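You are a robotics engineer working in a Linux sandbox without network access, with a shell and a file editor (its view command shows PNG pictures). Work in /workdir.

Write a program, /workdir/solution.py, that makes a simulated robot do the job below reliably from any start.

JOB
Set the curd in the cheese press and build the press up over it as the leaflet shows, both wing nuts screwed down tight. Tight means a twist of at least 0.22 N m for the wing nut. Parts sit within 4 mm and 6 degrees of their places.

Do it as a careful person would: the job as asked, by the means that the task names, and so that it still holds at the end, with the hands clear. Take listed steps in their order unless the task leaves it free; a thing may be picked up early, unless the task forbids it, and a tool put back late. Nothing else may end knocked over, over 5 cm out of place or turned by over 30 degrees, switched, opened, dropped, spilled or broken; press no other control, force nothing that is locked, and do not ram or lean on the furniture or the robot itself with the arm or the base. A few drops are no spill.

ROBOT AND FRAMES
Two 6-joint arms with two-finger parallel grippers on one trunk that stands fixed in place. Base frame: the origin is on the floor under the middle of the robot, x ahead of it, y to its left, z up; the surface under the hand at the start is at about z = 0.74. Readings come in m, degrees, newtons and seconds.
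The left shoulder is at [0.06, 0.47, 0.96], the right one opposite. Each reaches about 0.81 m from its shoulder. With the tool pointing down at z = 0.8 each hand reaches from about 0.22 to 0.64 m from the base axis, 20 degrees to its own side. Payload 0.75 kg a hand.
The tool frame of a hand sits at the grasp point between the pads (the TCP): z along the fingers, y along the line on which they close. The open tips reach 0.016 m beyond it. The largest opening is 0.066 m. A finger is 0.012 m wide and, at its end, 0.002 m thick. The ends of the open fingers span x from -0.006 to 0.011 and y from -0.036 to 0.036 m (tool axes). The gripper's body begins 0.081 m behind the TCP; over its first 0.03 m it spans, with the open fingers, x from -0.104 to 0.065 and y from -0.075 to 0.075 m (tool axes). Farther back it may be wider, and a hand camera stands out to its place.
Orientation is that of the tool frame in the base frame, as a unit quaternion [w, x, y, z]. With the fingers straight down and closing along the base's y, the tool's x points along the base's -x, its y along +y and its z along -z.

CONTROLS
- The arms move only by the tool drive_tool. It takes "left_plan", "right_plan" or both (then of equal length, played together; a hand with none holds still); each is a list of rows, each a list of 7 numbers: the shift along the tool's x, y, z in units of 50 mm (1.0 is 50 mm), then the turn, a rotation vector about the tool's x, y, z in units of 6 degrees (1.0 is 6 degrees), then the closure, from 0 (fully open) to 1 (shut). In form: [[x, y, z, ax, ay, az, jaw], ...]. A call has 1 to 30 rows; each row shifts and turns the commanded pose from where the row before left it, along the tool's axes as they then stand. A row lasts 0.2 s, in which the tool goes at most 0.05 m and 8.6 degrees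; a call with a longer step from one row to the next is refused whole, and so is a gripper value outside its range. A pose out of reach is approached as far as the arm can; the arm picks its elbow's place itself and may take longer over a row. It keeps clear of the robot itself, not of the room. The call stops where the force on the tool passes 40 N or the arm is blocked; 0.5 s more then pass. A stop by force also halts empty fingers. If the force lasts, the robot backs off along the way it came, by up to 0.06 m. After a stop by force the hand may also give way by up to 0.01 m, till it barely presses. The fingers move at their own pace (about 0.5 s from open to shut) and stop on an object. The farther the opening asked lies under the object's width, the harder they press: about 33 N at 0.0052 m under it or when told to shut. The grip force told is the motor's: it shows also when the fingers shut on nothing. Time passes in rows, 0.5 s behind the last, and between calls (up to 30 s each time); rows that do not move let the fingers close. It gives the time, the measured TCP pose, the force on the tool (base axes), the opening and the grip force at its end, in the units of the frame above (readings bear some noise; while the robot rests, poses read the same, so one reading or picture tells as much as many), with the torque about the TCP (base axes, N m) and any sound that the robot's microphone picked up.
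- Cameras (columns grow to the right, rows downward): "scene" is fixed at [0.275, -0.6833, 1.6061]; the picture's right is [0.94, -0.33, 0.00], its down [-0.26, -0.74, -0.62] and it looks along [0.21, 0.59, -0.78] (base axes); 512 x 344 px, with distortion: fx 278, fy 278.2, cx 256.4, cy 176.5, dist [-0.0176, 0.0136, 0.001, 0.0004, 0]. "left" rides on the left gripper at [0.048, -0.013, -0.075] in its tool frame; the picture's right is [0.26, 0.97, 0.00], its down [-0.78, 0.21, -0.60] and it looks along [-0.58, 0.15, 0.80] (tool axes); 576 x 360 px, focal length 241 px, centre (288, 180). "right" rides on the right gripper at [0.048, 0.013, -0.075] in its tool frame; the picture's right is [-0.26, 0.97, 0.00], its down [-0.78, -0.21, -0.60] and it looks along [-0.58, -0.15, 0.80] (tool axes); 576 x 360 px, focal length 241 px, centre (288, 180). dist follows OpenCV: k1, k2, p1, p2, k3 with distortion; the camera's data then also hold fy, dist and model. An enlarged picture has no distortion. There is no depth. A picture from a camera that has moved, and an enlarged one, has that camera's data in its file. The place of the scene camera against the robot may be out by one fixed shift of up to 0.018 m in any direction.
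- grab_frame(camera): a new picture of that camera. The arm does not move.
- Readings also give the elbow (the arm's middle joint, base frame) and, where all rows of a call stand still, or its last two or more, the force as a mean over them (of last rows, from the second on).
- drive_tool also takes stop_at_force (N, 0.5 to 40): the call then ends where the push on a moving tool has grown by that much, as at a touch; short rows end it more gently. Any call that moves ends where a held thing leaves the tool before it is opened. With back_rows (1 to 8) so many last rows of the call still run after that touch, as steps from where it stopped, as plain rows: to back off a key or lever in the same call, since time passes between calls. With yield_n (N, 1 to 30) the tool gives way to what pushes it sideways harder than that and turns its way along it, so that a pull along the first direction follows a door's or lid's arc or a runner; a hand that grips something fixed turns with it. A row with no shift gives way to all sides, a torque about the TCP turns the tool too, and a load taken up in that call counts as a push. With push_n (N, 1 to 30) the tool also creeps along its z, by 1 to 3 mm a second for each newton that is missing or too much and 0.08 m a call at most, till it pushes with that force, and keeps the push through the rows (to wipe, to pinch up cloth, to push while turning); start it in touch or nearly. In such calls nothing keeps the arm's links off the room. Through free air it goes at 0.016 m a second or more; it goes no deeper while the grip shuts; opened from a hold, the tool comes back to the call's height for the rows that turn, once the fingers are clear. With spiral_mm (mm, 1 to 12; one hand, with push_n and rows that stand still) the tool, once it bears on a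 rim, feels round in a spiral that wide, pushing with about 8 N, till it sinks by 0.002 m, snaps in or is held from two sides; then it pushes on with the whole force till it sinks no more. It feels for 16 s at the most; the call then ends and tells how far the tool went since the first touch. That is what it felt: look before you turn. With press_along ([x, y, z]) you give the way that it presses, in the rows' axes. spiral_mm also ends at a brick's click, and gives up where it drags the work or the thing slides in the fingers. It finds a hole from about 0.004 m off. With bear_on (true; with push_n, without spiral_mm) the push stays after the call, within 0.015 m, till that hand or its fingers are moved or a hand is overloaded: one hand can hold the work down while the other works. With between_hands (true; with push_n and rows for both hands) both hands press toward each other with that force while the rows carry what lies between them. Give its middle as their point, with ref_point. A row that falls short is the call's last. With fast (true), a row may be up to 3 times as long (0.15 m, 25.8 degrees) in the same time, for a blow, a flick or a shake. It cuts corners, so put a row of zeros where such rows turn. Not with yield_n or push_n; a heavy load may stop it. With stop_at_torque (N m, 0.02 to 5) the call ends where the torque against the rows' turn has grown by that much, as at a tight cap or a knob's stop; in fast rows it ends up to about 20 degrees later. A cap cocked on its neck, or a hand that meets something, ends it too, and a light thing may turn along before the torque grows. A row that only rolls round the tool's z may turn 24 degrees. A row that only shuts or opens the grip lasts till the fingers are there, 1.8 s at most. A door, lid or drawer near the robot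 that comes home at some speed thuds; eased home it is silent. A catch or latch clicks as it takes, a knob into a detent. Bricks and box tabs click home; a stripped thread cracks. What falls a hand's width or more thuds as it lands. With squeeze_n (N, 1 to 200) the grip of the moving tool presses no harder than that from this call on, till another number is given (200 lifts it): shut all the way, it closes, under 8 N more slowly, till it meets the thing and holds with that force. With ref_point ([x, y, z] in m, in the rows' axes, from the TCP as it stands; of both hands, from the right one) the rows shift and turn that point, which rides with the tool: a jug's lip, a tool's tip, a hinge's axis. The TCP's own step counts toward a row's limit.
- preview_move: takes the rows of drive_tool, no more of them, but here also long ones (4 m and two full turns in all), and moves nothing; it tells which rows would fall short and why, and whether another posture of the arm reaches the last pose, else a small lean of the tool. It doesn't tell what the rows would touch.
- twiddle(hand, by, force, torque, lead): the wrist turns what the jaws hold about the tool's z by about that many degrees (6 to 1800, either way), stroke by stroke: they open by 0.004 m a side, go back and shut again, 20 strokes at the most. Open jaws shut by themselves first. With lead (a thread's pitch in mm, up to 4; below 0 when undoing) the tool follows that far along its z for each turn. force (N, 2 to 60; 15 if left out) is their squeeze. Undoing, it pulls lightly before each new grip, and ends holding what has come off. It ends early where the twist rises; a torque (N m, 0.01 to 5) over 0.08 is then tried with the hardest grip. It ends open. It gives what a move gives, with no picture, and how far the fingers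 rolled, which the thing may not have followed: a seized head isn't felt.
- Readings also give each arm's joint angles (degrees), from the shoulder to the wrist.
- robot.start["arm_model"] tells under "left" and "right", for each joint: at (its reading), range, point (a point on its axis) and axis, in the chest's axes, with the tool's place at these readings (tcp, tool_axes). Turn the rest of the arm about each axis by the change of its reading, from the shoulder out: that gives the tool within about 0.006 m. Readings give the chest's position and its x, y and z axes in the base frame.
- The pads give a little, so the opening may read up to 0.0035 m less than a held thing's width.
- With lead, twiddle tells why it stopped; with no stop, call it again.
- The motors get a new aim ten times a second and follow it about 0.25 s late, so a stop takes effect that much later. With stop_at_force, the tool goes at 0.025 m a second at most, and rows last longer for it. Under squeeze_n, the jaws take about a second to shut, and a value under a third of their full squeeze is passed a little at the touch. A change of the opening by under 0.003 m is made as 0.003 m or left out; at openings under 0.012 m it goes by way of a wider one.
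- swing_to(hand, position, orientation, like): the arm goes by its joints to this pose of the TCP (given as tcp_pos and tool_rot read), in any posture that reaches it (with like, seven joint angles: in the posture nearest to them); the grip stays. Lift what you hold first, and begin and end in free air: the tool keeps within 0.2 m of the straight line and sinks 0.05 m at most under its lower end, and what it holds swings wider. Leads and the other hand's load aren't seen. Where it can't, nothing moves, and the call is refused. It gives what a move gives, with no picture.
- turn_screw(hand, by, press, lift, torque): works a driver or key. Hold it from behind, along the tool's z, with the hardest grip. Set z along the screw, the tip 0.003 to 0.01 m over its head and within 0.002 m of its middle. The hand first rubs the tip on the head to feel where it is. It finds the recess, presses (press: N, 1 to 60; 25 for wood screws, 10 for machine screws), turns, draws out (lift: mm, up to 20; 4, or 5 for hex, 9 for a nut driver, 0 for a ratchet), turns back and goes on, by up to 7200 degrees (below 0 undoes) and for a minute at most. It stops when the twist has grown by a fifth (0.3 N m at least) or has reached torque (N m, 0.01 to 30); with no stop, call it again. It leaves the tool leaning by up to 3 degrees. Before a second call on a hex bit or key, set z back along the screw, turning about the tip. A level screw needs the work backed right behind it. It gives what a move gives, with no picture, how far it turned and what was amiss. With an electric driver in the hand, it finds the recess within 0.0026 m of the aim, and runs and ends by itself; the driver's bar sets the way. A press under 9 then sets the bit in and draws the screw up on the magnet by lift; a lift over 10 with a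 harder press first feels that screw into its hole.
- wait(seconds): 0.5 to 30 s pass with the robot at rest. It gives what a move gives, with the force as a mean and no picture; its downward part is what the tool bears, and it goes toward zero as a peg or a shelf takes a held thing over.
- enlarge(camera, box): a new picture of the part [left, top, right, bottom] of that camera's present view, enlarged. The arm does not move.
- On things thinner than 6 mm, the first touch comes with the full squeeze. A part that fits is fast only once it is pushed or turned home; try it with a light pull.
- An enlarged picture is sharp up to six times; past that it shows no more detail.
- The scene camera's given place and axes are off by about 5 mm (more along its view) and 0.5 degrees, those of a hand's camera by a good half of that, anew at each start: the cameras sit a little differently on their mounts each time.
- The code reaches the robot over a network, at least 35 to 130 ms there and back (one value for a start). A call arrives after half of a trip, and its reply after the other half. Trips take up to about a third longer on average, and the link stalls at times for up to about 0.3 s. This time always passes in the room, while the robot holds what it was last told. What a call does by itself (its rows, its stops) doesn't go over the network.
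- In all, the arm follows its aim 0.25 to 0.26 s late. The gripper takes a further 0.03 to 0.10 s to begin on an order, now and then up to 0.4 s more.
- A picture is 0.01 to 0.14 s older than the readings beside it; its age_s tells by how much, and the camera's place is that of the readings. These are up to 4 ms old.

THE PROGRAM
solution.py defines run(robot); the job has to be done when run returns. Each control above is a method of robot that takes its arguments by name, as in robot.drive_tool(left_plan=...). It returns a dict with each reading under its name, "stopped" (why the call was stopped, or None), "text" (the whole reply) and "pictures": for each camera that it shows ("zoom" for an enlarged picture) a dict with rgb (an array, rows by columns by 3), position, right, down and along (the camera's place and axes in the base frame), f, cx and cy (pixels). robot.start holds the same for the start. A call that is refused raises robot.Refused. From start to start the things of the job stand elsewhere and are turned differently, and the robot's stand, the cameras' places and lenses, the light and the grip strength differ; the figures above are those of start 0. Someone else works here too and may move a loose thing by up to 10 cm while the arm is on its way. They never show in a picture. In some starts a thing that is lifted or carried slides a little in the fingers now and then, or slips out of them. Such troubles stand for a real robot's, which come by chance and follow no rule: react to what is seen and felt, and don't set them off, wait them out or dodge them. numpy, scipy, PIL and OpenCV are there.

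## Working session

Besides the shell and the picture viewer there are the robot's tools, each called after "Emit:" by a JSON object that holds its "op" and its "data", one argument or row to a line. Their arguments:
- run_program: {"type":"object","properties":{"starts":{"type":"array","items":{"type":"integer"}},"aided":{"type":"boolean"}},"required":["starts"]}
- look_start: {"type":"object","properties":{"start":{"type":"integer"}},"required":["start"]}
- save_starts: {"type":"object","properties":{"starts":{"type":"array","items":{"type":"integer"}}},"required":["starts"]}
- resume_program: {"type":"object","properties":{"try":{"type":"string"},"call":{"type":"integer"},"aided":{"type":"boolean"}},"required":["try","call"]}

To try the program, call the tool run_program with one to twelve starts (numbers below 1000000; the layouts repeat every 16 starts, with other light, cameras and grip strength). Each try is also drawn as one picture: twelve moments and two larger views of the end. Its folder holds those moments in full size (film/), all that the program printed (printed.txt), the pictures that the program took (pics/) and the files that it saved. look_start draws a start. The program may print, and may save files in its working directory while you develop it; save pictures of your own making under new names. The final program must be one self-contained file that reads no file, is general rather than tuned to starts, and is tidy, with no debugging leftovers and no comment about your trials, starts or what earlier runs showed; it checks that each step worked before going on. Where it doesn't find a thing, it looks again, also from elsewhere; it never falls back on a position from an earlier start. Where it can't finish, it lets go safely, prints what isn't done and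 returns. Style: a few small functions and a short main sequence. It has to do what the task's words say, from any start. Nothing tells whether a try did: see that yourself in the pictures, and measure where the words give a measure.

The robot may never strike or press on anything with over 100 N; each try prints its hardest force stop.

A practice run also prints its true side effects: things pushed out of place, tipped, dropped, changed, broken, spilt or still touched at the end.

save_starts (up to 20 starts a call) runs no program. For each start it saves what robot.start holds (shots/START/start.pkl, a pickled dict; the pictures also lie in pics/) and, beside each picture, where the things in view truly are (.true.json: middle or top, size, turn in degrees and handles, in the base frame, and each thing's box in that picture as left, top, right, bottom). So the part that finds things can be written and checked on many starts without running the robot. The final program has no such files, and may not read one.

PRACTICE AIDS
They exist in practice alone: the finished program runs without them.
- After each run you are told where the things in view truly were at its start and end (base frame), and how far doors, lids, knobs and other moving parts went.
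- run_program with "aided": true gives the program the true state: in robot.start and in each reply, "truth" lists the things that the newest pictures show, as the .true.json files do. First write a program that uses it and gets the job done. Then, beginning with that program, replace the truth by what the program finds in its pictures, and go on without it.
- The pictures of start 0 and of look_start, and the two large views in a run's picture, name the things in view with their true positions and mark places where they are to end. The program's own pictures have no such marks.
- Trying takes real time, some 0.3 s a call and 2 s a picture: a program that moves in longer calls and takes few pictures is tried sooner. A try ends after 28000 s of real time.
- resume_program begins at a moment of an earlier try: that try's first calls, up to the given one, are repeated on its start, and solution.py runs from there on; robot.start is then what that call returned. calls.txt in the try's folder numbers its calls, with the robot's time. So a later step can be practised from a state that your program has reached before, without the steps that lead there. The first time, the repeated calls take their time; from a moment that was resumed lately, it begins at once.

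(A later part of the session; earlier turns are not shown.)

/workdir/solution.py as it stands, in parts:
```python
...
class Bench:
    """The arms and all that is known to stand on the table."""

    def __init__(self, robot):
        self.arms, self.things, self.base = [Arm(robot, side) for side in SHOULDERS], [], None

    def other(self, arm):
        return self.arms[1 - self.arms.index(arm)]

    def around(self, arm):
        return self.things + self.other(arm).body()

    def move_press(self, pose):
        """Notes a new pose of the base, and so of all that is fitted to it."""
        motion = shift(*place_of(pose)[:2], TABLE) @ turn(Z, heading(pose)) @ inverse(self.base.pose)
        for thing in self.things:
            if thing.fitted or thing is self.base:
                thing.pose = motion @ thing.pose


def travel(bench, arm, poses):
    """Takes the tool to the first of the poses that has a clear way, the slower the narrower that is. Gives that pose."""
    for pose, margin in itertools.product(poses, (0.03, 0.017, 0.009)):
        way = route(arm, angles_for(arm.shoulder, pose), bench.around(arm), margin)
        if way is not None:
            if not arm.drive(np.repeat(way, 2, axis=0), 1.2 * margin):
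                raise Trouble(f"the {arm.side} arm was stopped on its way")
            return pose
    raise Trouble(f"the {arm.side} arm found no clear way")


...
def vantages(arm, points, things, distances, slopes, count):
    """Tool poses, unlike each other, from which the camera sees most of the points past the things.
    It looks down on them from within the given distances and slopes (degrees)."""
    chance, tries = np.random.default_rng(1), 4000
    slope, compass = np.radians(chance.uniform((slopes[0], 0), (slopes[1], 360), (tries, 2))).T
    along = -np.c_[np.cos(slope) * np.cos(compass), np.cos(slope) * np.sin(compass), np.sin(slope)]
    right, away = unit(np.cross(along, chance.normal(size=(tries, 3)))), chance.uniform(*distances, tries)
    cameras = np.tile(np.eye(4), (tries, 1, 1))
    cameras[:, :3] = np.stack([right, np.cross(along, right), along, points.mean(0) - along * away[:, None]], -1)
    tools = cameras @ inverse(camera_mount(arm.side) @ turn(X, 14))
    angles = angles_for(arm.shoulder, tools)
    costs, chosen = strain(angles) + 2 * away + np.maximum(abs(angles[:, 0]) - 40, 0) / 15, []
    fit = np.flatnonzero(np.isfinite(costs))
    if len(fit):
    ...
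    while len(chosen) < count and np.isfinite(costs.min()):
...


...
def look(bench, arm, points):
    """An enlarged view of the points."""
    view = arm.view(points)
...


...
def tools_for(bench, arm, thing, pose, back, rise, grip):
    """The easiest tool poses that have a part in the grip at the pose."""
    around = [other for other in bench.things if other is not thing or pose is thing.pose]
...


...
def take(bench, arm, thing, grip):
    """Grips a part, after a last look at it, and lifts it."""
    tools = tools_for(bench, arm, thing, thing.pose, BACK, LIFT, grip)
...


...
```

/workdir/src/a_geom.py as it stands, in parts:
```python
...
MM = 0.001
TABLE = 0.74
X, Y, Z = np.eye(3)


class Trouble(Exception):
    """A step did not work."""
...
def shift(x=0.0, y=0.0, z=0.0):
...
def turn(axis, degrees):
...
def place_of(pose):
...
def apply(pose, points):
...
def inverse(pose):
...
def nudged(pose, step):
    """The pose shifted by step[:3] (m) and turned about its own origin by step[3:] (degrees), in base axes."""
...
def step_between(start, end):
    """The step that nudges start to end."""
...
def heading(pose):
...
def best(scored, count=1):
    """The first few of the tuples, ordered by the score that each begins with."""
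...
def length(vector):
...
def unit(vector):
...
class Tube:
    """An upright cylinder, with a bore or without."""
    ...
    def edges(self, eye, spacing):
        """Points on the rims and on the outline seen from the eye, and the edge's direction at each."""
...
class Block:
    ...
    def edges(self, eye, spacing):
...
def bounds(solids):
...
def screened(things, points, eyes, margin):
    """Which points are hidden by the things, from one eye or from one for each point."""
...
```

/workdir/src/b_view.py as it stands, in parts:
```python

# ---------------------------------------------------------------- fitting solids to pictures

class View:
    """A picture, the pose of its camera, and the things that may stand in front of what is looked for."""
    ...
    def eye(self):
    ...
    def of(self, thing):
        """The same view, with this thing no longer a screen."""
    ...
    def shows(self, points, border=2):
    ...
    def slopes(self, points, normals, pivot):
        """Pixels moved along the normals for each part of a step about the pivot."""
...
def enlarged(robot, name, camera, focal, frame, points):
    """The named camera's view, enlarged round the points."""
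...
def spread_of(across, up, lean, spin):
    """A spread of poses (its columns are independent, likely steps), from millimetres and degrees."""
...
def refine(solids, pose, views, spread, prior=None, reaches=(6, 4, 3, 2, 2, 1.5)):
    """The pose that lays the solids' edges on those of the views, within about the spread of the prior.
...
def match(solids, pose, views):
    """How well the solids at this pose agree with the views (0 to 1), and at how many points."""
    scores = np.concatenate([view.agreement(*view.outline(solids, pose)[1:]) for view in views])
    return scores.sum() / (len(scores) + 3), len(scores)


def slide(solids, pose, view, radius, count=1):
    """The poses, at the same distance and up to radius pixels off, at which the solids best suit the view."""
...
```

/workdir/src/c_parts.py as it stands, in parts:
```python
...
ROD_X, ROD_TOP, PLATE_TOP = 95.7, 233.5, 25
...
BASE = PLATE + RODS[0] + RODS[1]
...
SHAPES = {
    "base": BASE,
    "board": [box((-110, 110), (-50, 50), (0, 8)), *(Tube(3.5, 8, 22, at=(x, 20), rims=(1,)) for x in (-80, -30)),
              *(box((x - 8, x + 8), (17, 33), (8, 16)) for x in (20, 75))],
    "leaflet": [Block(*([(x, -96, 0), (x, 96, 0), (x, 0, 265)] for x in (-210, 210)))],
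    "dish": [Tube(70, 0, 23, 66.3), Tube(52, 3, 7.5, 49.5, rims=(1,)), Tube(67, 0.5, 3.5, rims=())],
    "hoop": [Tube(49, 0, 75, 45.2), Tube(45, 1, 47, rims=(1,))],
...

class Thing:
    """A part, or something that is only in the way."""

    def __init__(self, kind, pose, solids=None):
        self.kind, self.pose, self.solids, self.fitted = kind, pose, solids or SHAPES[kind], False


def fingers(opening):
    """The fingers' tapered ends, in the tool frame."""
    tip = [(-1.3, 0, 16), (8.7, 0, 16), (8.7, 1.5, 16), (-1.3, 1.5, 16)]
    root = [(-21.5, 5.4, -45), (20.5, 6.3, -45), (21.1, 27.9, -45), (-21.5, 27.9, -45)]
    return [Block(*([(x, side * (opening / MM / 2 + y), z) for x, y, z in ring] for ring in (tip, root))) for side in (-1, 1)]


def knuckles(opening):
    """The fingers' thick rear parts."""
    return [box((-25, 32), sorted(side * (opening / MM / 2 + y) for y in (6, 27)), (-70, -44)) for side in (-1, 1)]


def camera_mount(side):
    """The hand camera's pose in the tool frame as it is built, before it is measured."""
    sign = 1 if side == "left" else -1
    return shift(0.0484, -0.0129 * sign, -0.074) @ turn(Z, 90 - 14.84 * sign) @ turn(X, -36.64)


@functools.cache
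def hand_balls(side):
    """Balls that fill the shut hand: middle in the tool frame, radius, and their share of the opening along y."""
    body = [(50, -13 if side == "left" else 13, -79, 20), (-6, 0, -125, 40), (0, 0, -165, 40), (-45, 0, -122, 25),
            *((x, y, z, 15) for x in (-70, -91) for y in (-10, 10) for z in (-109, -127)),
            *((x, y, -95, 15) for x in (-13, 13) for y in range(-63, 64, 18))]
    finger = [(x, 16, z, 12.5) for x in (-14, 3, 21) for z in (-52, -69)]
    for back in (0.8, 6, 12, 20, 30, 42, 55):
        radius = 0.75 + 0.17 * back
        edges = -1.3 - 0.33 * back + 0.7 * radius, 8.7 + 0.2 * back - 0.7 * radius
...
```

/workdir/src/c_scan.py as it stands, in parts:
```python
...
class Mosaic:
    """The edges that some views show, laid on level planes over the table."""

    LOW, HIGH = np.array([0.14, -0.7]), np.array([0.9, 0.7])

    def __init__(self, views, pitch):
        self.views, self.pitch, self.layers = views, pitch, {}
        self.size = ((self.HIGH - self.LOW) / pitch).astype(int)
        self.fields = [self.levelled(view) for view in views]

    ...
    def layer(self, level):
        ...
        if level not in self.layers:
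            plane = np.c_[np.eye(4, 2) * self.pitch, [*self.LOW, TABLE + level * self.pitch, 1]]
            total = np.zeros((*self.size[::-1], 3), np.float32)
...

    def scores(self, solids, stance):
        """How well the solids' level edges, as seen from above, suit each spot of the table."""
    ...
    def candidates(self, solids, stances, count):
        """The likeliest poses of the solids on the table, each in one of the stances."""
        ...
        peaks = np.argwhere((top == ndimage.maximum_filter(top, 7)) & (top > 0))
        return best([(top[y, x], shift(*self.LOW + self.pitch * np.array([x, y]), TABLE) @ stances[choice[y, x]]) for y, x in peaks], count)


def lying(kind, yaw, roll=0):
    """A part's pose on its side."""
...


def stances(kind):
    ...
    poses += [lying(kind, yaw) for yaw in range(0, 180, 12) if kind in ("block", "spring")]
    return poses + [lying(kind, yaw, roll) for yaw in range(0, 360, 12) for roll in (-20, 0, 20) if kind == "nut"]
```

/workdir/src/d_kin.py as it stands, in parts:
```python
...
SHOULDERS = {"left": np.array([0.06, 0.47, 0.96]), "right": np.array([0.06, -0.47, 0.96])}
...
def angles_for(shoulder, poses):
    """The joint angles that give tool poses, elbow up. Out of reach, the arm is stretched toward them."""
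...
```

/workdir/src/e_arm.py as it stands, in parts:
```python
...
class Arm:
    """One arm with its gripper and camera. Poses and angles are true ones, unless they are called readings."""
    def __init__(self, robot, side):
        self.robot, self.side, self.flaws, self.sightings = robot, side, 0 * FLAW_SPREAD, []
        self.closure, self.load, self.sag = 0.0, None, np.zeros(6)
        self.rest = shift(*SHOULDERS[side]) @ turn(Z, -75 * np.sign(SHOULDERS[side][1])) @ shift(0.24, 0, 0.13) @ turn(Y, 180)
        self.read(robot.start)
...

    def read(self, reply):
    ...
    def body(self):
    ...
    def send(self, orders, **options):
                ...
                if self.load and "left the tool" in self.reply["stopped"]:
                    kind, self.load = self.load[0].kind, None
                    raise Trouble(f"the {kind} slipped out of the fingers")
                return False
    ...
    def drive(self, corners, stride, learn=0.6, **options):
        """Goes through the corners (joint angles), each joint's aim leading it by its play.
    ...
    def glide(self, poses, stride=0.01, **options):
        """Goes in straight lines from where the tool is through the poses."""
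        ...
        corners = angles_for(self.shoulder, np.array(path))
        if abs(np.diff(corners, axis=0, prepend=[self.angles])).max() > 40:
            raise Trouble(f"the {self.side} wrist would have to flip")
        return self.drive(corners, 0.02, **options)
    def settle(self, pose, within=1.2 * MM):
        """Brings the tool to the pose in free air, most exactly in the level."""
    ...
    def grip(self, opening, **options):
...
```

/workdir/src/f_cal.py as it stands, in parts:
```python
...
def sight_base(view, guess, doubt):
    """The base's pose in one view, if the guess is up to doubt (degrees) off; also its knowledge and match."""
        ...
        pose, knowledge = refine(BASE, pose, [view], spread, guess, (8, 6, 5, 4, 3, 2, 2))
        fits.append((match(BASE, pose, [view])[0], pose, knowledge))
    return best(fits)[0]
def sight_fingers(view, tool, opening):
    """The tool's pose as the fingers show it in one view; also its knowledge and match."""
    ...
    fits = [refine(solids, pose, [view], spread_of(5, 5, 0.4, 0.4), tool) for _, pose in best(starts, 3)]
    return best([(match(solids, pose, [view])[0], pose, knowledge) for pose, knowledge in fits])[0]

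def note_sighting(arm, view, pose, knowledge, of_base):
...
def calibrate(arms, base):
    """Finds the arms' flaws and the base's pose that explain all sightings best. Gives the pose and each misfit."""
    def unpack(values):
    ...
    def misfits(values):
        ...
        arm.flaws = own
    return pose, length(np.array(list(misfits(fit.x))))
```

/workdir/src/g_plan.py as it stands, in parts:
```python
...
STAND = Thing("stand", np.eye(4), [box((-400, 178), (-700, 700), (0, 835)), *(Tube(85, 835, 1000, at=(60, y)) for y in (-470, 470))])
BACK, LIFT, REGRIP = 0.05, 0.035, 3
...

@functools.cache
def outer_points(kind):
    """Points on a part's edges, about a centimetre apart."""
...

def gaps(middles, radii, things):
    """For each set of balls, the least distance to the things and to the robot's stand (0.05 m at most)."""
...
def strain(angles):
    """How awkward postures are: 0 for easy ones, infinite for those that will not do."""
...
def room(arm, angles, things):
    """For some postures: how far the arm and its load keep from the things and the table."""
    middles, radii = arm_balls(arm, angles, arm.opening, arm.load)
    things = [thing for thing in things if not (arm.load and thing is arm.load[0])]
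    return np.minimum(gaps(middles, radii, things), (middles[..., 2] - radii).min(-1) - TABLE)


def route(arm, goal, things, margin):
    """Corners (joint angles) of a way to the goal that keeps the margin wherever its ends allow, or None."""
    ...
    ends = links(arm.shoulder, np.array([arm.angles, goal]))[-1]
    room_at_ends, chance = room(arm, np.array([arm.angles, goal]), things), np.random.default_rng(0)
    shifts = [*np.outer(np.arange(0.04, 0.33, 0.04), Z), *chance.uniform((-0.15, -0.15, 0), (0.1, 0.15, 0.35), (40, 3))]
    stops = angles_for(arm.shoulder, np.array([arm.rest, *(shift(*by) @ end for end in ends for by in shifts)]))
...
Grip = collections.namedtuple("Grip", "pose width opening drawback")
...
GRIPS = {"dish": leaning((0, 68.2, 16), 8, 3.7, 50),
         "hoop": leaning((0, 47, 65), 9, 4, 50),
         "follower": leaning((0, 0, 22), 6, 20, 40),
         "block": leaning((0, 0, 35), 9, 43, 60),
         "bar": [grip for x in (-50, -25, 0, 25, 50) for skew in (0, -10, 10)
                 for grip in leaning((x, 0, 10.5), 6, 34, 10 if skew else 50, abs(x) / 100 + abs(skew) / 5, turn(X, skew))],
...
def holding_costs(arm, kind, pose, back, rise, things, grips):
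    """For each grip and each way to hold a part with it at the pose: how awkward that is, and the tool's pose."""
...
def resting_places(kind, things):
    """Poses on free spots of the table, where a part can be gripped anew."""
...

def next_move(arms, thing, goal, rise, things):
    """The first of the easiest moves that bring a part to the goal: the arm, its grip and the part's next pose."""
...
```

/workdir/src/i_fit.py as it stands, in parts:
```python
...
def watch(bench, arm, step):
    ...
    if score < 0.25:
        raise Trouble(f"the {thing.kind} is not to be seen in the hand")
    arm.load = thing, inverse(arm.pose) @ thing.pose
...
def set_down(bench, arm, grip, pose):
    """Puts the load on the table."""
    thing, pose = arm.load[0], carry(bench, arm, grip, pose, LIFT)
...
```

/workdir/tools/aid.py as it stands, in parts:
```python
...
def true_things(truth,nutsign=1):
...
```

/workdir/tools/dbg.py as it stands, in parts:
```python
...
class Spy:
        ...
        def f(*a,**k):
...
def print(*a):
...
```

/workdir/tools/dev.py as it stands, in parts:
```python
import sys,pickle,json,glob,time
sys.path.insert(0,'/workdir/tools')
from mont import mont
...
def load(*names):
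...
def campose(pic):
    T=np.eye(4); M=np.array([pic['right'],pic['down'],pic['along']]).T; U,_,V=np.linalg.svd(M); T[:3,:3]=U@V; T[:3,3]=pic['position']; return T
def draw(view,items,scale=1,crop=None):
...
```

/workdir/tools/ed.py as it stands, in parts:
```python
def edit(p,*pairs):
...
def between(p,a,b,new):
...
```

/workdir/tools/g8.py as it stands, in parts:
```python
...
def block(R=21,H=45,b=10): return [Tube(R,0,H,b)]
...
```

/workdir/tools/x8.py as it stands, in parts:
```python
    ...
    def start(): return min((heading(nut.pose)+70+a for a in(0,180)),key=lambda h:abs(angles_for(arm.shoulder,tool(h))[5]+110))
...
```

View /workdir/pics/m.png

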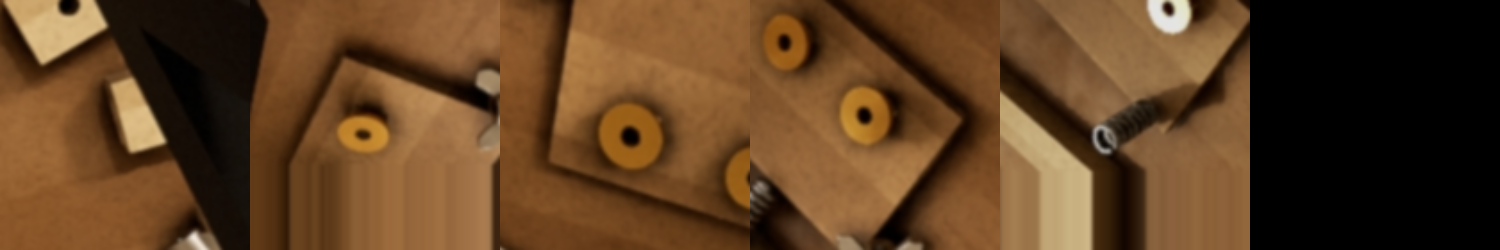

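```bash
cd /workdir; python3 - <<'E'
import sys; sys.path.insert(0,'/workdir/tools')
from ed import *
# ---- scan
edit('src/c_scan.py',('''    LOW, HIGH = np.array([0.14, -0.7]), np.array([0.9, 0.7])

    def __init__(self, views, pitch):
        self.views, self.pitch, self.layers = views, pitch, {}
        self.size = ((self.HIGH - self.LOW) / pitch).astype(int)
''','''    def __init__(self, views, area, pitch):
        self.views, self.pitch, self.layers, self.low = views, pitch, {}, np.min(area, 0)[:2]
        self.size = (np.ptp(area, axis=0)[:2] / pitch).astype(int)
'''),("[*self.LOW, TABLE","[*self.low, TABLE"),("shift(*self.LOW +","shift(*self.low +"))
between('src/c_scan.py','def lying(kind',None,'''def lying(kind, yaw, pitch=0, roll=0):
    """A part's pose on its side, with its middle over the origin."""
    pose = turn(Z, yaw) @ turn(Y, 90 - pitch) @ turn(Z, roll) @ shift(*-np.mean(bounds(SHAPES[kind]), axis=0))
    return shift(0, 0, -apply(pose, edge_points(kind))[:, 2].min()) @ pose


def stances(kind):
    """The ways in which a thing may rest."""
    yaws = {"base": range(0, 180, 3), "leaflet": range(0, 180, 3), "board": range(0, 360, 3), "bar": range(0, 180, 2),
            "nut": range(0, 180, 15)}.get(kind, [0])
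    leans = {"block": [(0, 0)], "spring": [(0, 0), (25, 0)], "nut": [(0, -20), (0, 0), (0, 20)]}.get(kind, [])
    return [turn(Z, yaw) for yaw in yaws] + [lying(kind, yaw, *lean) for yaw in range(0, 360, 12) for lean in leans]
''')
edit('src/b_view.py',("return scores.sum() / (len(scores) + 3), len(scores)","return scores.sum() / (len(scores) + 12)"),
 ('"""How well the solids at this pose agree with the views (0 to 1), and at how many points."""','"""How well the solids at this pose agree with the views (0 to 1)."""'))
edit('src/f_cal.py',("match(BASE, pose, [view])[0]","match(BASE, pose, [view])"),("match(solids, pose, [view])[0]","match(solids, pose, [view])"))
# ---- parts
between('src/c_parts.py','class Thing:','def fingers','''class Thing:
    """A part, or something that is only in the way."""

    def __init__(self, kind, pose, solids=None):
        self.kind, self.pose, self.solids = kind, pose, solids or SHAPES[kind]
        self.fitted = self.lost = False


@functools.cache
def edge_points(kind):
    return np.concatenate([points for solid in SHAPES[kind] for points, _ in solid.edges(X, 3 * MM)])


@functools.cache
def outer_points(kind):
    """Points on a part's edges, about a centimetre apart."""
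    return edge_points(kind)[np.unique((edge_points(kind) / (10 * MM)).round(), axis=0, return_index=True)[1]]


def points_on(thing):
    points = outer_points(thing.kind)
    return apply(thing.pose, points[np.linspace(0, len(points) - 1, min(len(points), 30)).astype(int)])


def corners_of(thing, margin=0.0):
    low, high = bounds(thing.solids)
    return apply(thing.pose, list(itertools.product(*zip(low - margin, high + margin))))


def without(things, thing):
    return [other for other in things if other is not thing]


''')
edit('src/c_parts.py',('"dish": [Tube(70, 0, 23, 66.3), Tube(52, 3, 7.5, 49.5, rims=(1,)), Tube(67, 0.5, 3.5, rims=())]','"dish": [Tube(70, 0, 24, 66.3), Tube(52, 3, 8, 49.5, rims=(1,)), Tube(67, 0.5, 4, rims=())]'))
between('src/g_plan.py','@functools.cache\ndef outer_points','def gaps','')
edit('src/g_plan.py',("""keep from the things and the table.""","""keep from the things and the arm's floor."""),
 ("(middles[..., 2] - radii).min(-1) - TABLE)\n\n\ndef route","(middles[..., 2] - radii).min(-1) - arm.floor)\n\n\ndef route"),
 ("    things = [thing for thing in things if not (arm.load and thing is arm.load[0])]\n","    things = without(things, arm.load and arm.load[0])\n"))
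between('src/g_plan.py','def next_move',None,'''def lift_for(thing, things):
    """How far a part has to go straight up to be free of the press."""
    rises, press = np.arange(LIFT, 0.2, 0.01), [other for other in without(things, thing) if other.fitted]
    return rises[np.argmax(gaps(apply(thing.pose, outer_points(thing.kind)) + rises[:, None, None] * Z, 0, press) > 0.015)]


def costs_at(arms, kind, pose, back, rise, things):
    """For each arm and grip: how awkward it is to hold a part at the pose."""
    return np.concatenate([holding_costs(arm, kind, pose, back, rise, things, GRIPS[kind])[0].min(1) for arm in arms])


def next_move(arms, thing, goal, rise, things):
    """The first of the easiest moves that bring a part to the goal: the arm, its grip and the part's next pose."""
    kind, grips, others = thing.kind, GRIPS[thing.kind], without(things, thing)
    drawbacks = np.tile([grip.drawback for grip in grips], len(arms))
    askew = np.tile([np.inf if abs(grip.pose[2, 1]) > 0.01 else 0 for grip in grips], len(arms))
    first = costs_at(arms, kind, thing.pose, BACK, lift_for(thing, things), things)
    places, costs = [goal], [costs_at(arms, kind, goal, 0, rise, others) + askew]
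    if (first + drawbacks + costs[0]).min() > REGRIP + 2:
        places += resting_places(kind, others)
        costs += [costs_at(arms, kind, pose, BACK, LIFT, others) for pose in places[1:]]
    costs, to_go = np.array(costs), np.r_[0, np.full(len(places) - 1, np.inf)]
    for _ in range(3):
        to_go[1:] = (costs[1:] + drawbacks + (costs + to_go[:, None]).min(0)).min(1) + REGRIP
    totals = first + drawbacks + costs + to_go[:, None]
    if not np.isfinite(totals.min()):
        raise Trouble(f"no hand can take the {kind} to its place")
    place, choice = np.unravel_index(totals.argmin(), totals.shape)
    return arms[choice // len(grips)], grips[choice % len(grips)], places[place]
''')
# ---- arm
edit('src/e_arm.py',("self.closure, self.load, self.sag = 0.0, None, np.zeros(6)","self.closure, self.load, self.sag, self.floor = 0.0, None, np.zeros(6), TABLE"),
 ("shift(0.24, 0, 0.13)","shift(0.21, 0, 0.14)"),
 ("""                    kind, self.load = self.load[0].kind, None
                    raise Trouble(f"the {kind} slipped out of the fingers")""","""                    thing, self.load = self.load[0], None
                    raise lost(thing, "slipped out of the fingers")"""),
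 ("""        if abs(np.diff(corners, axis=0, prepend=[self.angles])).max() > 40:
            raise Trouble(f"the {self.side} wrist would have to flip")""","""        if abs(np.diff(corners, axis=0, prepend=[self.angles])).max() > 40 or corners[:, 2].min() < 3:
            raise Trouble(f"the {self.side} arm cannot go straight there")"""))
edit('src/c_parts.py',("@functools.cache\ndef edge_points",'''def lost(thing, how="is not where it was"):
    thing.lost = True
    return Trouble(f"the {thing.kind} {how}")


@functools.cache
def edge_points'''))
E
cat > src/h_move.py <<'E'


# ---------------------------------------------------------------- moving and looking

class Bench:
    """The arms and all that is known to stand on the table."""

    def __init__(self, robot):
        self.robot, self.arms, self.things, self.base = robot, [Arm(robot, side) for side in SHOULDERS], [], None

    def other(self, arm):
        return self.arms[1 - self.arms.index(arm)]

    def around(self, arm):
        return self.things + self.other(arm).body()

    def all(self, kind):
        return [thing for thing in self.things if thing.kind == kind]

    def keep_above(self, height):
        """Has the arms travel above whatever may stand unseen, up to this height over the table."""
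        for arm in self.arms:
            arm.floor = TABLE + height

    def move_press(self, pose):
        """Notes a new pose of the base, and so of all that is fitted to it."""
        motion = on_table(pose) @ inverse(self.base.pose)
        for thing in self.things:
            if thing.fitted:
                thing.pose = motion @ thing.pose


def on_table(pose):
    return shift(*place_of(pose)[:2], TABLE) @ turn(Z, heading(pose))


def travel(bench, arm, poses):
    """Takes the tool to the first of the poses that has a clear way, the slower the narrower that is. Gives that pose."""
    for pose, margin in itertools.product(poses, (0.03, 0.017, 0.009)):
        way = route(arm, angles_for(arm.shoulder, pose), bench.around(arm), margin)
        if way is not None:
            if not arm.drive(np.repeat(way, 2, axis=0), 1.2 * margin):
                raise Trouble(f"the {arm.side} arm was stopped on its way")
            return pose
    raise Trouble(f"the {arm.side} arm found no clear way")


def park(bench, arm):
    if length(place_of(arm.rest - arm.pose)) > 0.03:
        travel(bench, arm, [arm.rest])


def go(bench, arm, poses):
    """Travels when the other arm has made room."""
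    park(bench, bench.other(arm))
    return travel(bench, arm, poses)


def vantages(arm, points, things, distances, slopes, count):
    """Tool poses, unlike each other, from which the camera sees most of the points past the things.
    It looks down on them from within the given distances and slopes (degrees)."""
    tries = 4000
    slope, compass = np.radians(CHANCE.uniform((slopes[0], 0), (slopes[1], 360), (tries, 2))).T
    along = -np.c_[np.cos(slope) * np.cos(compass), np.cos(slope) * np.sin(compass), np.sin(slope)]
    right, away = unit(np.cross(along, CHANCE.normal(size=(tries, 3)))), CHANCE.uniform(*distances, tries)
    cameras = np.tile(np.eye(4), (tries, 1, 1))
    cameras[:, :3] = np.stack([right, np.cross(along, right), along, points.mean(0) - along * away[:, None]], -1)
    tools = cameras @ inverse(camera_mount(arm.side) @ turn(X, 14))
    angles = angles_for(arm.shoulder, tools)
    costs, chosen = strain(angles) + 2 * away + np.maximum(abs(angles[:, 0]) - 50, 0) / 15, []
    fit = np.flatnonzero(np.isfinite(costs))
    if len(fit):
        covered = screened(things, np.tile(points, (len(fit), 1)), np.repeat(cameras[fit, :3, 3], len(points), 0), MM)
        costs[fit] += np.where(room(arm, angles[fit], things) > 0.04, 6 * covered.reshape(len(fit), -1).mean(1), np.inf)
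    while len(chosen) < count and np.isfinite(costs.min()):
        chosen.append(costs.argmin())
        costs += np.exp(-length((angles - angles[chosen[-1]]) / 120) ** 2) + 4 * np.exp(-2 * length(along - along[chosen[-1]]) ** 2)
    return tools[chosen]


def nearest_arm(bench, point):
    return min(bench.arms, key=lambda arm: length(arm.shoulder - point))


def look(bench, arm, points):
    """An enlarged view of the points."""
    view = arm.view(points)
    view.screens += [STAND, *bench.around(arm)]
    return view


def views_of(bench, *things, margin=0.02):
    """Close views of each of the things from two sides. The first of them is seen best."""
    first, views = things[0], []
    arm, near = nearest_arm(bench, place_of(first.pose)), 0.16 + 0.5 * length(np.subtract(*bounds(first.solids)))
    tools = vantages(arm, points_on(first), without(bench.around(arm), first), (near, near + 0.25), (35, 85), 6)
    for side in (1, 0):
        go(bench, arm, tools[side::2])
        views += [look(bench, arm, corners_of(thing, margin)) for thing in things[::-1]]
    return views


def locate(thing, guesses, views, spread):
    """The match and the pose of a thing that lies within about the spread of one of the guesses."""
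    solids, views, fits = thing.solids, [view.of(thing) for view in views], []
    for guess in guesses:
        radius = 2 * length(spread[:3]).max() * views[-1].focal / length(place_of(guess) - views[-1].eye)
        starts = [pose for _, pose in slide(solids, guess, views[-1], max(radius, 6), 3)] + [guess]
        fits += [refine(solids, pose, views, spread, guess, (12, 8, 6, 4, 3, 2, 2))[0] for pose in starts]
    return best([(match(solids, pose, views), pose) for pose in fits])[0]


# ---------------------------------------------------------------- taking and setting down

def tools_for(bench, arm, thing, pose, back, rise, grip):
    """The easiest tool poses that have a part in the grip at the pose."""
    around = bench.things if pose is thing.pose else without(bench.things, thing)
    (costs,), (tools,) = holding_costs(arm, thing.kind, pose, back, rise, around, [grip])
    return tools[np.argsort(costs)[:min(np.isfinite(costs).sum(), 5)]]


def present_grip(arm):
    return Grip(inverse(arm.load[1]), arm.opening, arm.opening + 0.013, 0)


def carry(bench, arm, pose, depth, rise):
    """Brings the load to rise above a pose or a look-alike of it, in which it can go on down by the depth. Gives that pose."""
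    thing, held = arm.load
    tools = tools_for(bench, arm, thing, shift(0, 0, -depth) @ pose, 0, depth + rise, present_grip(arm))
    pose = shift(0, 0, -rise) @ go(bench, arm, shift(0, 0, depth + rise) @ tools) @ held
    if look_at_load(bench, arm, 1.5, (0, -10, 10)) < 0.25:
        raise Trouble(f"the {thing.kind} is not to be seen in the hand")
    return pose


def take(bench, arm, thing, grip):
    """Grips a part, after a last look at it, and lifts it."""
    lift = lift_for(thing, bench.things)
    tools = tools_for(bench, arm, thing, thing.pose, BACK, lift, grip)
    arm.grip(grip.opening)
    tool = go(bench, arm, tools @ shift(0, 0, -BACK)) @ shift(0, 0, BACK)
    for back in (0.02, 0.012):
        score, pose = locate(thing, [thing.pose], [look(bench, arm, corners_of(thing, 0.012))], spread_of(3, 0.7, 0.5, 4))
        if score < 0.35:
            raise lost(thing)
        if thing.kind not in ("bar", "nut"):
            pose = pose @ turn(Z, -step_between(np.eye(4), inverse(thing.pose) @ pose)[5])
        tool, thing.pose = pose @ inverse(thing.pose) @ tool, pose
        arm.settle(tool @ shift(0, 0, -back), 1.5 * MM)
    arm.glide([tool], 0.006, learn=0)
    off = step_between(np.eye(4), inverse(tool) @ arm.pose) * [1, 0, 1, 0, 1, 0]
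    arm.grip(0, squeeze_n=200)
    if abs(arm.opening - grip.width + 1.5 * MM) > 3.5 * MM:
        let_go(arm, grip.opening, LIFT)
        raise lost(thing, "was missed by the fingers")
    arm.load = thing, inverse(grip.pose @ nudged(np.eye(4), off))
    arm.glide([shift(0, 0, lift + 0.005) @ tool])


def let_go(arm, opening, rise):
    tool, arm.load = arm.pose, None
    arm.grip(opening)
    arm.glide([shift(0, 0, rise) @ tool])


def set_down(bench, arm, pose):
    """Puts the load on the table."""
    thing, pose = arm.load[0], carry(bench, arm, pose, 0, LIFT)
    arm.settle(shift(0, 0, 6 * MM) @ pose @ inverse(arm.load[1]), 1.5 * MM)
    arm.glide([pose @ inverse(arm.load[1])], 0.003, learn=0)
    let_go(arm, present_grip(arm).opening, LIFT)
    thing.pose = pose


def look_at_load(bench, arm, slip, swings=(0,)):
    """Measures how the part has slid (by about slip, in mm) or swung between the fingers. Gives its match."""
    thing, axes, pads = arm.load[0], arm.pose[:3, :3], arm.pose @ shift(0.0037, 0, 0.012)
    shifts, spins = axes * [slip, slip / 3, slip] * MM, axes * [0.6 * slip, 5, 0.6 * slip]
    spread = np.block([[shifts, np.cross(np.radians(spins.T), place_of(thing.pose - pads)).T], [0 * spins, spins]])
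    guesses = [pads @ turn(Y, swing) @ inverse(pads) @ thing.pose for swing in swings]
    score, pose = locate(thing, guesses, [look(bench, arm, corners_of(thing, 0.008))], spread)
    if score > 0.25:
        thing.pose, arm.load = pose, (thing, inverse(arm.pose) @ pose)
    return score
E
cat > src/h_survey.py <<'E'


# ---------------------------------------------------------------- finding the things

COUNTS = {"board": 1, "dish": 1, "hoop": 1, "follower": 1, "bar": 2, "block": 1, "washer": 2, "spring": 2, "nut": 2}
LEAST_MATCH = collections.defaultdict(lambda: 0.5, base=0.35, leaflet=0.35, board=0.35, spring=0.38, nut=0.36)
SUPPORTS = (0, 8, 16, PLATE_TOP)
TABLE_TOP = np.array([(0.14, -0.64), (0.9, 0.64)])
TILES = np.array([(x, y, TABLE) for y in np.arange(-0.5, 0.51, 0.2) for x in (0.28, 0.46, 0.63)])
TILE = np.array(list(itertools.product((-0.15, 0, 0.15), (-0.15, 0, 0.15), [0.03])))
PARTS_HEIGHT, TALLEST = 0.08, 0.27


def may_rest(thing, things):
    """Whether the thing is clear of the others, and lies on the table or on one of them."""
    points = apply(thing.pose, outer_points(thing.kind))
    underside = points[points[:, 2] < points[:, 2].min() + 3 * MM]
    underside = np.r_[underside, [underside.mean(0)]] - 3 * MM * Z
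    borne = underside[:, 2].min() < TABLE + MM or gaps(underside, 0, things) < MM
    return borne and gaps(points, 0, things) > -3.5 * MM and abs(points[:, 1]).max() < TABLE_TOP[1, 1] - 0.01


def pick_out(mosaic, kind, things, count):
    """What may be things of the kind, beside the known ones, with their matches: the best first."""
    heights = SUPPORTS if kind in COUNTS and kind != "board" else [0]
    poses = [pose for height in heights for pose in mosaic.candidates(SHAPES[kind], shift(0, 0, height * MM) @ stances(kind), 150)]
    guesses, found = (Thing(kind, pose) for _, pose in best(poses, len(poses))), []
    for thing in itertools.islice((guess for guess in guesses if may_rest(guess, things)), count):
        views = sorted(mosaic.views, key=lambda view: view.shows(points_on(thing)).sum())[-4:]
        score, thing.pose = locate(thing, [thing.pose], views, spread_of(mosaic.pitch / MM, 1, 3, 5))
        found.append((score, thing))
    return best(found, count)


def examine(bench, thing):
    """Measures a thing from close up, and searches round it in case it lies otherwise. Tells whether it is there."""
    size = length(np.subtract(*bounds(thing.solids)))
    others = [other for other in without(bench.things, thing) if not (thing.fitted and other.fitted)]
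    views = [view.of(thing) for view in views_of(bench, thing, margin=0.02 + 0.05 * size)]
    mosaic = Mosaic(views, corners_of(thing, 0.04 + 0.2 * size), max(1.2 * MM, size / 150))
    fits = [(score, other.pose) for score, other in pick_out(mosaic, thing.kind, others, 5)]
    score, pose = best([locate(thing, [thing.pose], views, spread_of(4, 2, 5, 6)), *fits])[0]
    if score < LEAST_MATCH[thing.kind]:
        return False
    if thing is bench.base:
        bench.move_press(pose if abs(step_between(thing.pose, pose)[5]) < 90 else pose @ turn(Z, 180))
    else:
        thing.pose = pose
    return True


def overviews(bench):
    """Views of the whole table: the scene camera's, then the hands' from high above."""
    picture = bench.robot.grab_frame(camera="scene")["pictures"]["scene"]
    camera, points = np.eye(4), np.array(list(itertools.product((0.25, 0.5, 0.8), (-0.5, 0, 0.3), [TABLE + 0.1])))
    camera[:3] = np.transpose([picture[name] for name in ("right", "down", "along", "position")])
    view = enlarged(bench.robot, "scene", camera, picture["f"], np.array(picture["rgb"].shape[1::-1]), points)
    view.screens = [STAND, *bench.arms[0].body(), *bench.arms[1].body()]
    yield view
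    for arm in 3 * bench.arms:
        go(bench, arm, vantages(arm, points, [], (0.45, 0.7), (40, 85), 3))
        yield look(bench, arm, points)


def find_tall_things(bench):
    for view in overviews(bench):
        mosaic = Mosaic([view], TABLE_TOP, 5 * MM)
        for kind in ("base", "leaflet"):
            fits = [] if bench.all(kind) else pick_out(mosaic, kind, bench.things, 12)
            bench.things += [Thing(kind, on_table(thing.pose)) for score, thing in fits[:1] if score > LEAST_MATCH[kind]]
        if len(bench.things) == 2:
            bench.base = bench.all("base")[0]
            bench.base.fitted = True
            return
    raise Trouble("the press's base or the leaflet is not to be found")


def missing(bench):
    return [kind for kind, count in COUNTS.items() if len(bench.all(kind)) < count]


def tile_view(bench, spot):
    arm = nearest_arm(bench, spot)
    go(bench, arm, vantages(arm, spot + TILE, bench.around(arm), (0.3, 0.45), (50, 90), 3))
    return look(bench, arm, spot + TILE)


def survey(bench, *rounds):
    """Looks at rounds of spots on the table until all parts are found, and confirms each find from close up."""
    views, refuted = [], []
    bench.keep_above(PARTS_HEIGHT)
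    for spots in rounds:
        if not missing(bench):
            break
        views += [tile_view(bench, spot) for spot in spots]
        mosaic = Mosaic(views, TABLE_TOP, 2 * MM)
        for kind in missing(bench):
            fits = [thing for score, thing in pick_out(mosaic, kind, bench.things, 14) if score > 0.75 * LEAST_MATCH[kind]]
            for thing in fits[:6]:
                spot = points_on(thing).mean(0)
                tried = any(kind == other and length(spot - place) < 0.015 for other, place in refuted)
                if kind in missing(bench) and not tried and may_rest(thing, bench.things):
                    if examine(bench, thing) and may_rest(thing, bench.things):
                        bench.things.append(thing)
                        for view in views:
                            view.screens.append(thing)
                    else:
                        refuted.append((kind, spot))
    if missing(bench):
        raise Trouble(f"a {missing(bench)[0]} is not to be found")
    bench.keep_above(0)


def measure_arm(bench, arm):
    """Calibrates an arm and its camera on its own fingers and on the press's base."""
    base, count = bench.base, 0
    for opening in (0.04, 0.05, 0.066):
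        arm.grip(opening)
        view = arm.view(apply(arm.pose, np.array(list(itertools.product((-15, 15), (-50, 50), (-10, 30)))) * MM))
        score, pose, knowledge = sight_fingers(view, arm.pose, arm.opening)
        if score > 0.35:
            note_sighting(arm, view, pose, knowledge, False)
    for tool in vantages(arm, points_on(base), bench.around(arm), (0.27, 0.45), (35, 85), 16):
        if count < 10:
            go(bench, arm, [tool, arm.pose])
            view = look(bench, arm, corners_of(base, 0.04 if count < 2 else 0.01)).of(base)
            score, pose, knowledge = sight_base(view, base.pose, 7 if count < 3 else 3)
            if score > 0.48:
                note_sighting(arm, view, pose, knowledge, True)
                base.pose, count = calibrate([other for other in bench.arms if other.sightings], base.pose), count + 1
    if count < 5:
        raise Trouble(f"the {arm.side} camera does not find the base")
E
python3 - <<'E'
import sys; sys.path.insert(0,'/workdir/tools')
from ed import *
edit('src/f_cal.py',("    return pose, length(np.array(list(misfits(fit.x))))","    return pose"),(" Gives the pose and each misfit."," Gives the pose."))
edit('src/a_geom.py',("X, Y, Z = np.eye(3)\n","X, Y, Z = np.eye(3)\nCHANCE = np.random.default_rng(0)\n"))
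edit('src/g_plan.py',("    room_at_ends, chance = room(arm, np.array([arm.angles, goal]), things), np.random.default_rng(0)\n","    room_at_ends = room(arm, np.array([arm.angles, goal]), things)\n"),("*chance.uniform","*CHANCE.uniform"))
E
cat > tools/s4.py <<'E'
from dev import *; load(); exec(open('/workdir/tools/aid.py').read())
from lay import truth as lt
np.set_printoptions(precision=1)
class R: pass
for n in map(int,sys.argv[1].split(',')):
    r=R(); r.start=pickle.load(open(f'/workdir/shots/{n%16}/start.pkl','rb')); b=Bench(r); pic=r.start['pictures']['scene']
    if n>15:
        pic=pickle.load(open(f'/workdir/runs/027_start{n}/tiles.pkl','rb'))['whole']
        for a in b.arms: a.readings=angles_for(a.shoulder,a.rest)
    T=true_things(lt(n%16)); v=View(pic,campose(pic),[STAND,*b.arms[0].body(),*b.arms[1].body()]); t0=time.time()
    M=Mosaic([v],TABLE_TOP,5*MM); out=[]
    for kind in('base','leaflet'):
        F=pick_out(M,kind,[],12); t=[t for t in T if t.kind==kind][0]
        F=[F[0]]+[f for f in F if length(place_of(f[1].pose-F[0][1].pose))>.03][:1]
        out+=[kind]+['%.2f e%.0f/%.0f'%(s,length(place_of(th.pose-t.pose))*1e3,(heading(th.pose)-heading(t.pose)+90)%180-90) for s,th in F]
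    print(n,*out,'%.0fs'%(time.time()-t0))
E
cd tools; export OMP_NUM_THREADS=1; (python3 s4.py 0,1,2,3,4,5,6,7,8,9,10,11 > /tmp/a.txt 2>&1 &  python3 s4.py 12,13,14,15,16,18,20,23,24,28,30,31 > /tmp/b.txt 2>&1; wait); cat /tmp/a.txt /tmp/b.txt | grep -v WARN
```

```text
0 base 0.55 e5/-1 0.18 e307/23 leaflet 0.58 e53/8 0.22 e595/-2 3s
1 base 0.50 e11/0 0.25 e256/0 leaflet 0.48 e98/2 0.33 e504/6 3s
2 base 0.21 e587/-48 0.19 e363/-7 leaflet 0.63 e62/10 0.44 e617/2 3s
3 base 0.18 e570/-80 0.17 e523/4 leaflet 0.49 e111/4 0.37 e130/-3 3s
4 base 0.22 e270/4 0.21 e530/11 leaflet 0.38 e89/-1 0.36 e150/4 3s
5 base 0.19 e492/-80 0.19 e460/4 leaflet 0.50 e105/2 0.34 e476/-10 3s
6 base 0.41 e16/1 0.23 e501/88 leaflet 0.46 e632/-4 0.37 e671/-5 3s
7 base 0.44 e5/-1 0.23 e495/3 leaflet 0.24 e277/7 0.23 e461/-1 3s
8 base 0.52 e7/0 0.15 e685/-84 leaflet 0.57 e132/3 0.46 e351/6 3s
9 base 0.58 e13/0 0.17 e599/-84 leaflet 0.24 e297/7 0.21 e412/6 3s
10 base 0.51 e31/-1 0.21 e407/-47 leaflet 0.58 e150/4 0.49 e321/5 3s
11 base 0.38 e29/-1 0.23 e280/-63 leaflet 0.78 e39/8 0.30 e118/-1 3s
12 base 0.58 e16/1 0.35 e267/-55 leaflet 0.36 e41/5 0.31 e17/9 3s
13 base 0.37 e27/1 0.18 e437/-19 leaflet 0.26 e524/3 0.25 e285/-3 3s
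14 base 0.46 e1/0 0.18 e104/2 leaflet 0.53 e101/3 0.48 e98/1 3s
15 base 0.50 e6/2 0.13 e256/68 leaflet 0.30 e203/-4 0.24 e156/-6 3s
16 base 0.50 e12/-0 0.19 e463/14 leaflet 0.30 e111/1 0.27 e483/-5 3s
18 base 0.55 e18/-0 0.23 e305/-10 leaflet 0.45 e425/1 0.31 e206/14 3s
20 base 0.47 e20/-0 0.20 e41/86 leaflet 0.53 e117/5 0.35 e152/4 3s
23 base 0.56 e9/0 0.21 e263/9 leaflet 0.53 e488/1 0.47 e338/-1 3s
24 base 0.56 e19/-0 0.19 e207/5 leaflet 0.31 e582/7 0.27 e287/5 3s
28 base 0.55 e22/0 0.25 e214/82 leaflet 0.51 e75/-3 0.28 e468/5 3s
30 base 0.54 e4/0 0.20 e225/-84 leaflet 0.48 e93/-1 0.46 e433/6 3s
31 base 0.51 e15/0 0.26 e271/11 leaflet 0.45 e311/-8 0.36 e393/-10 3s
```

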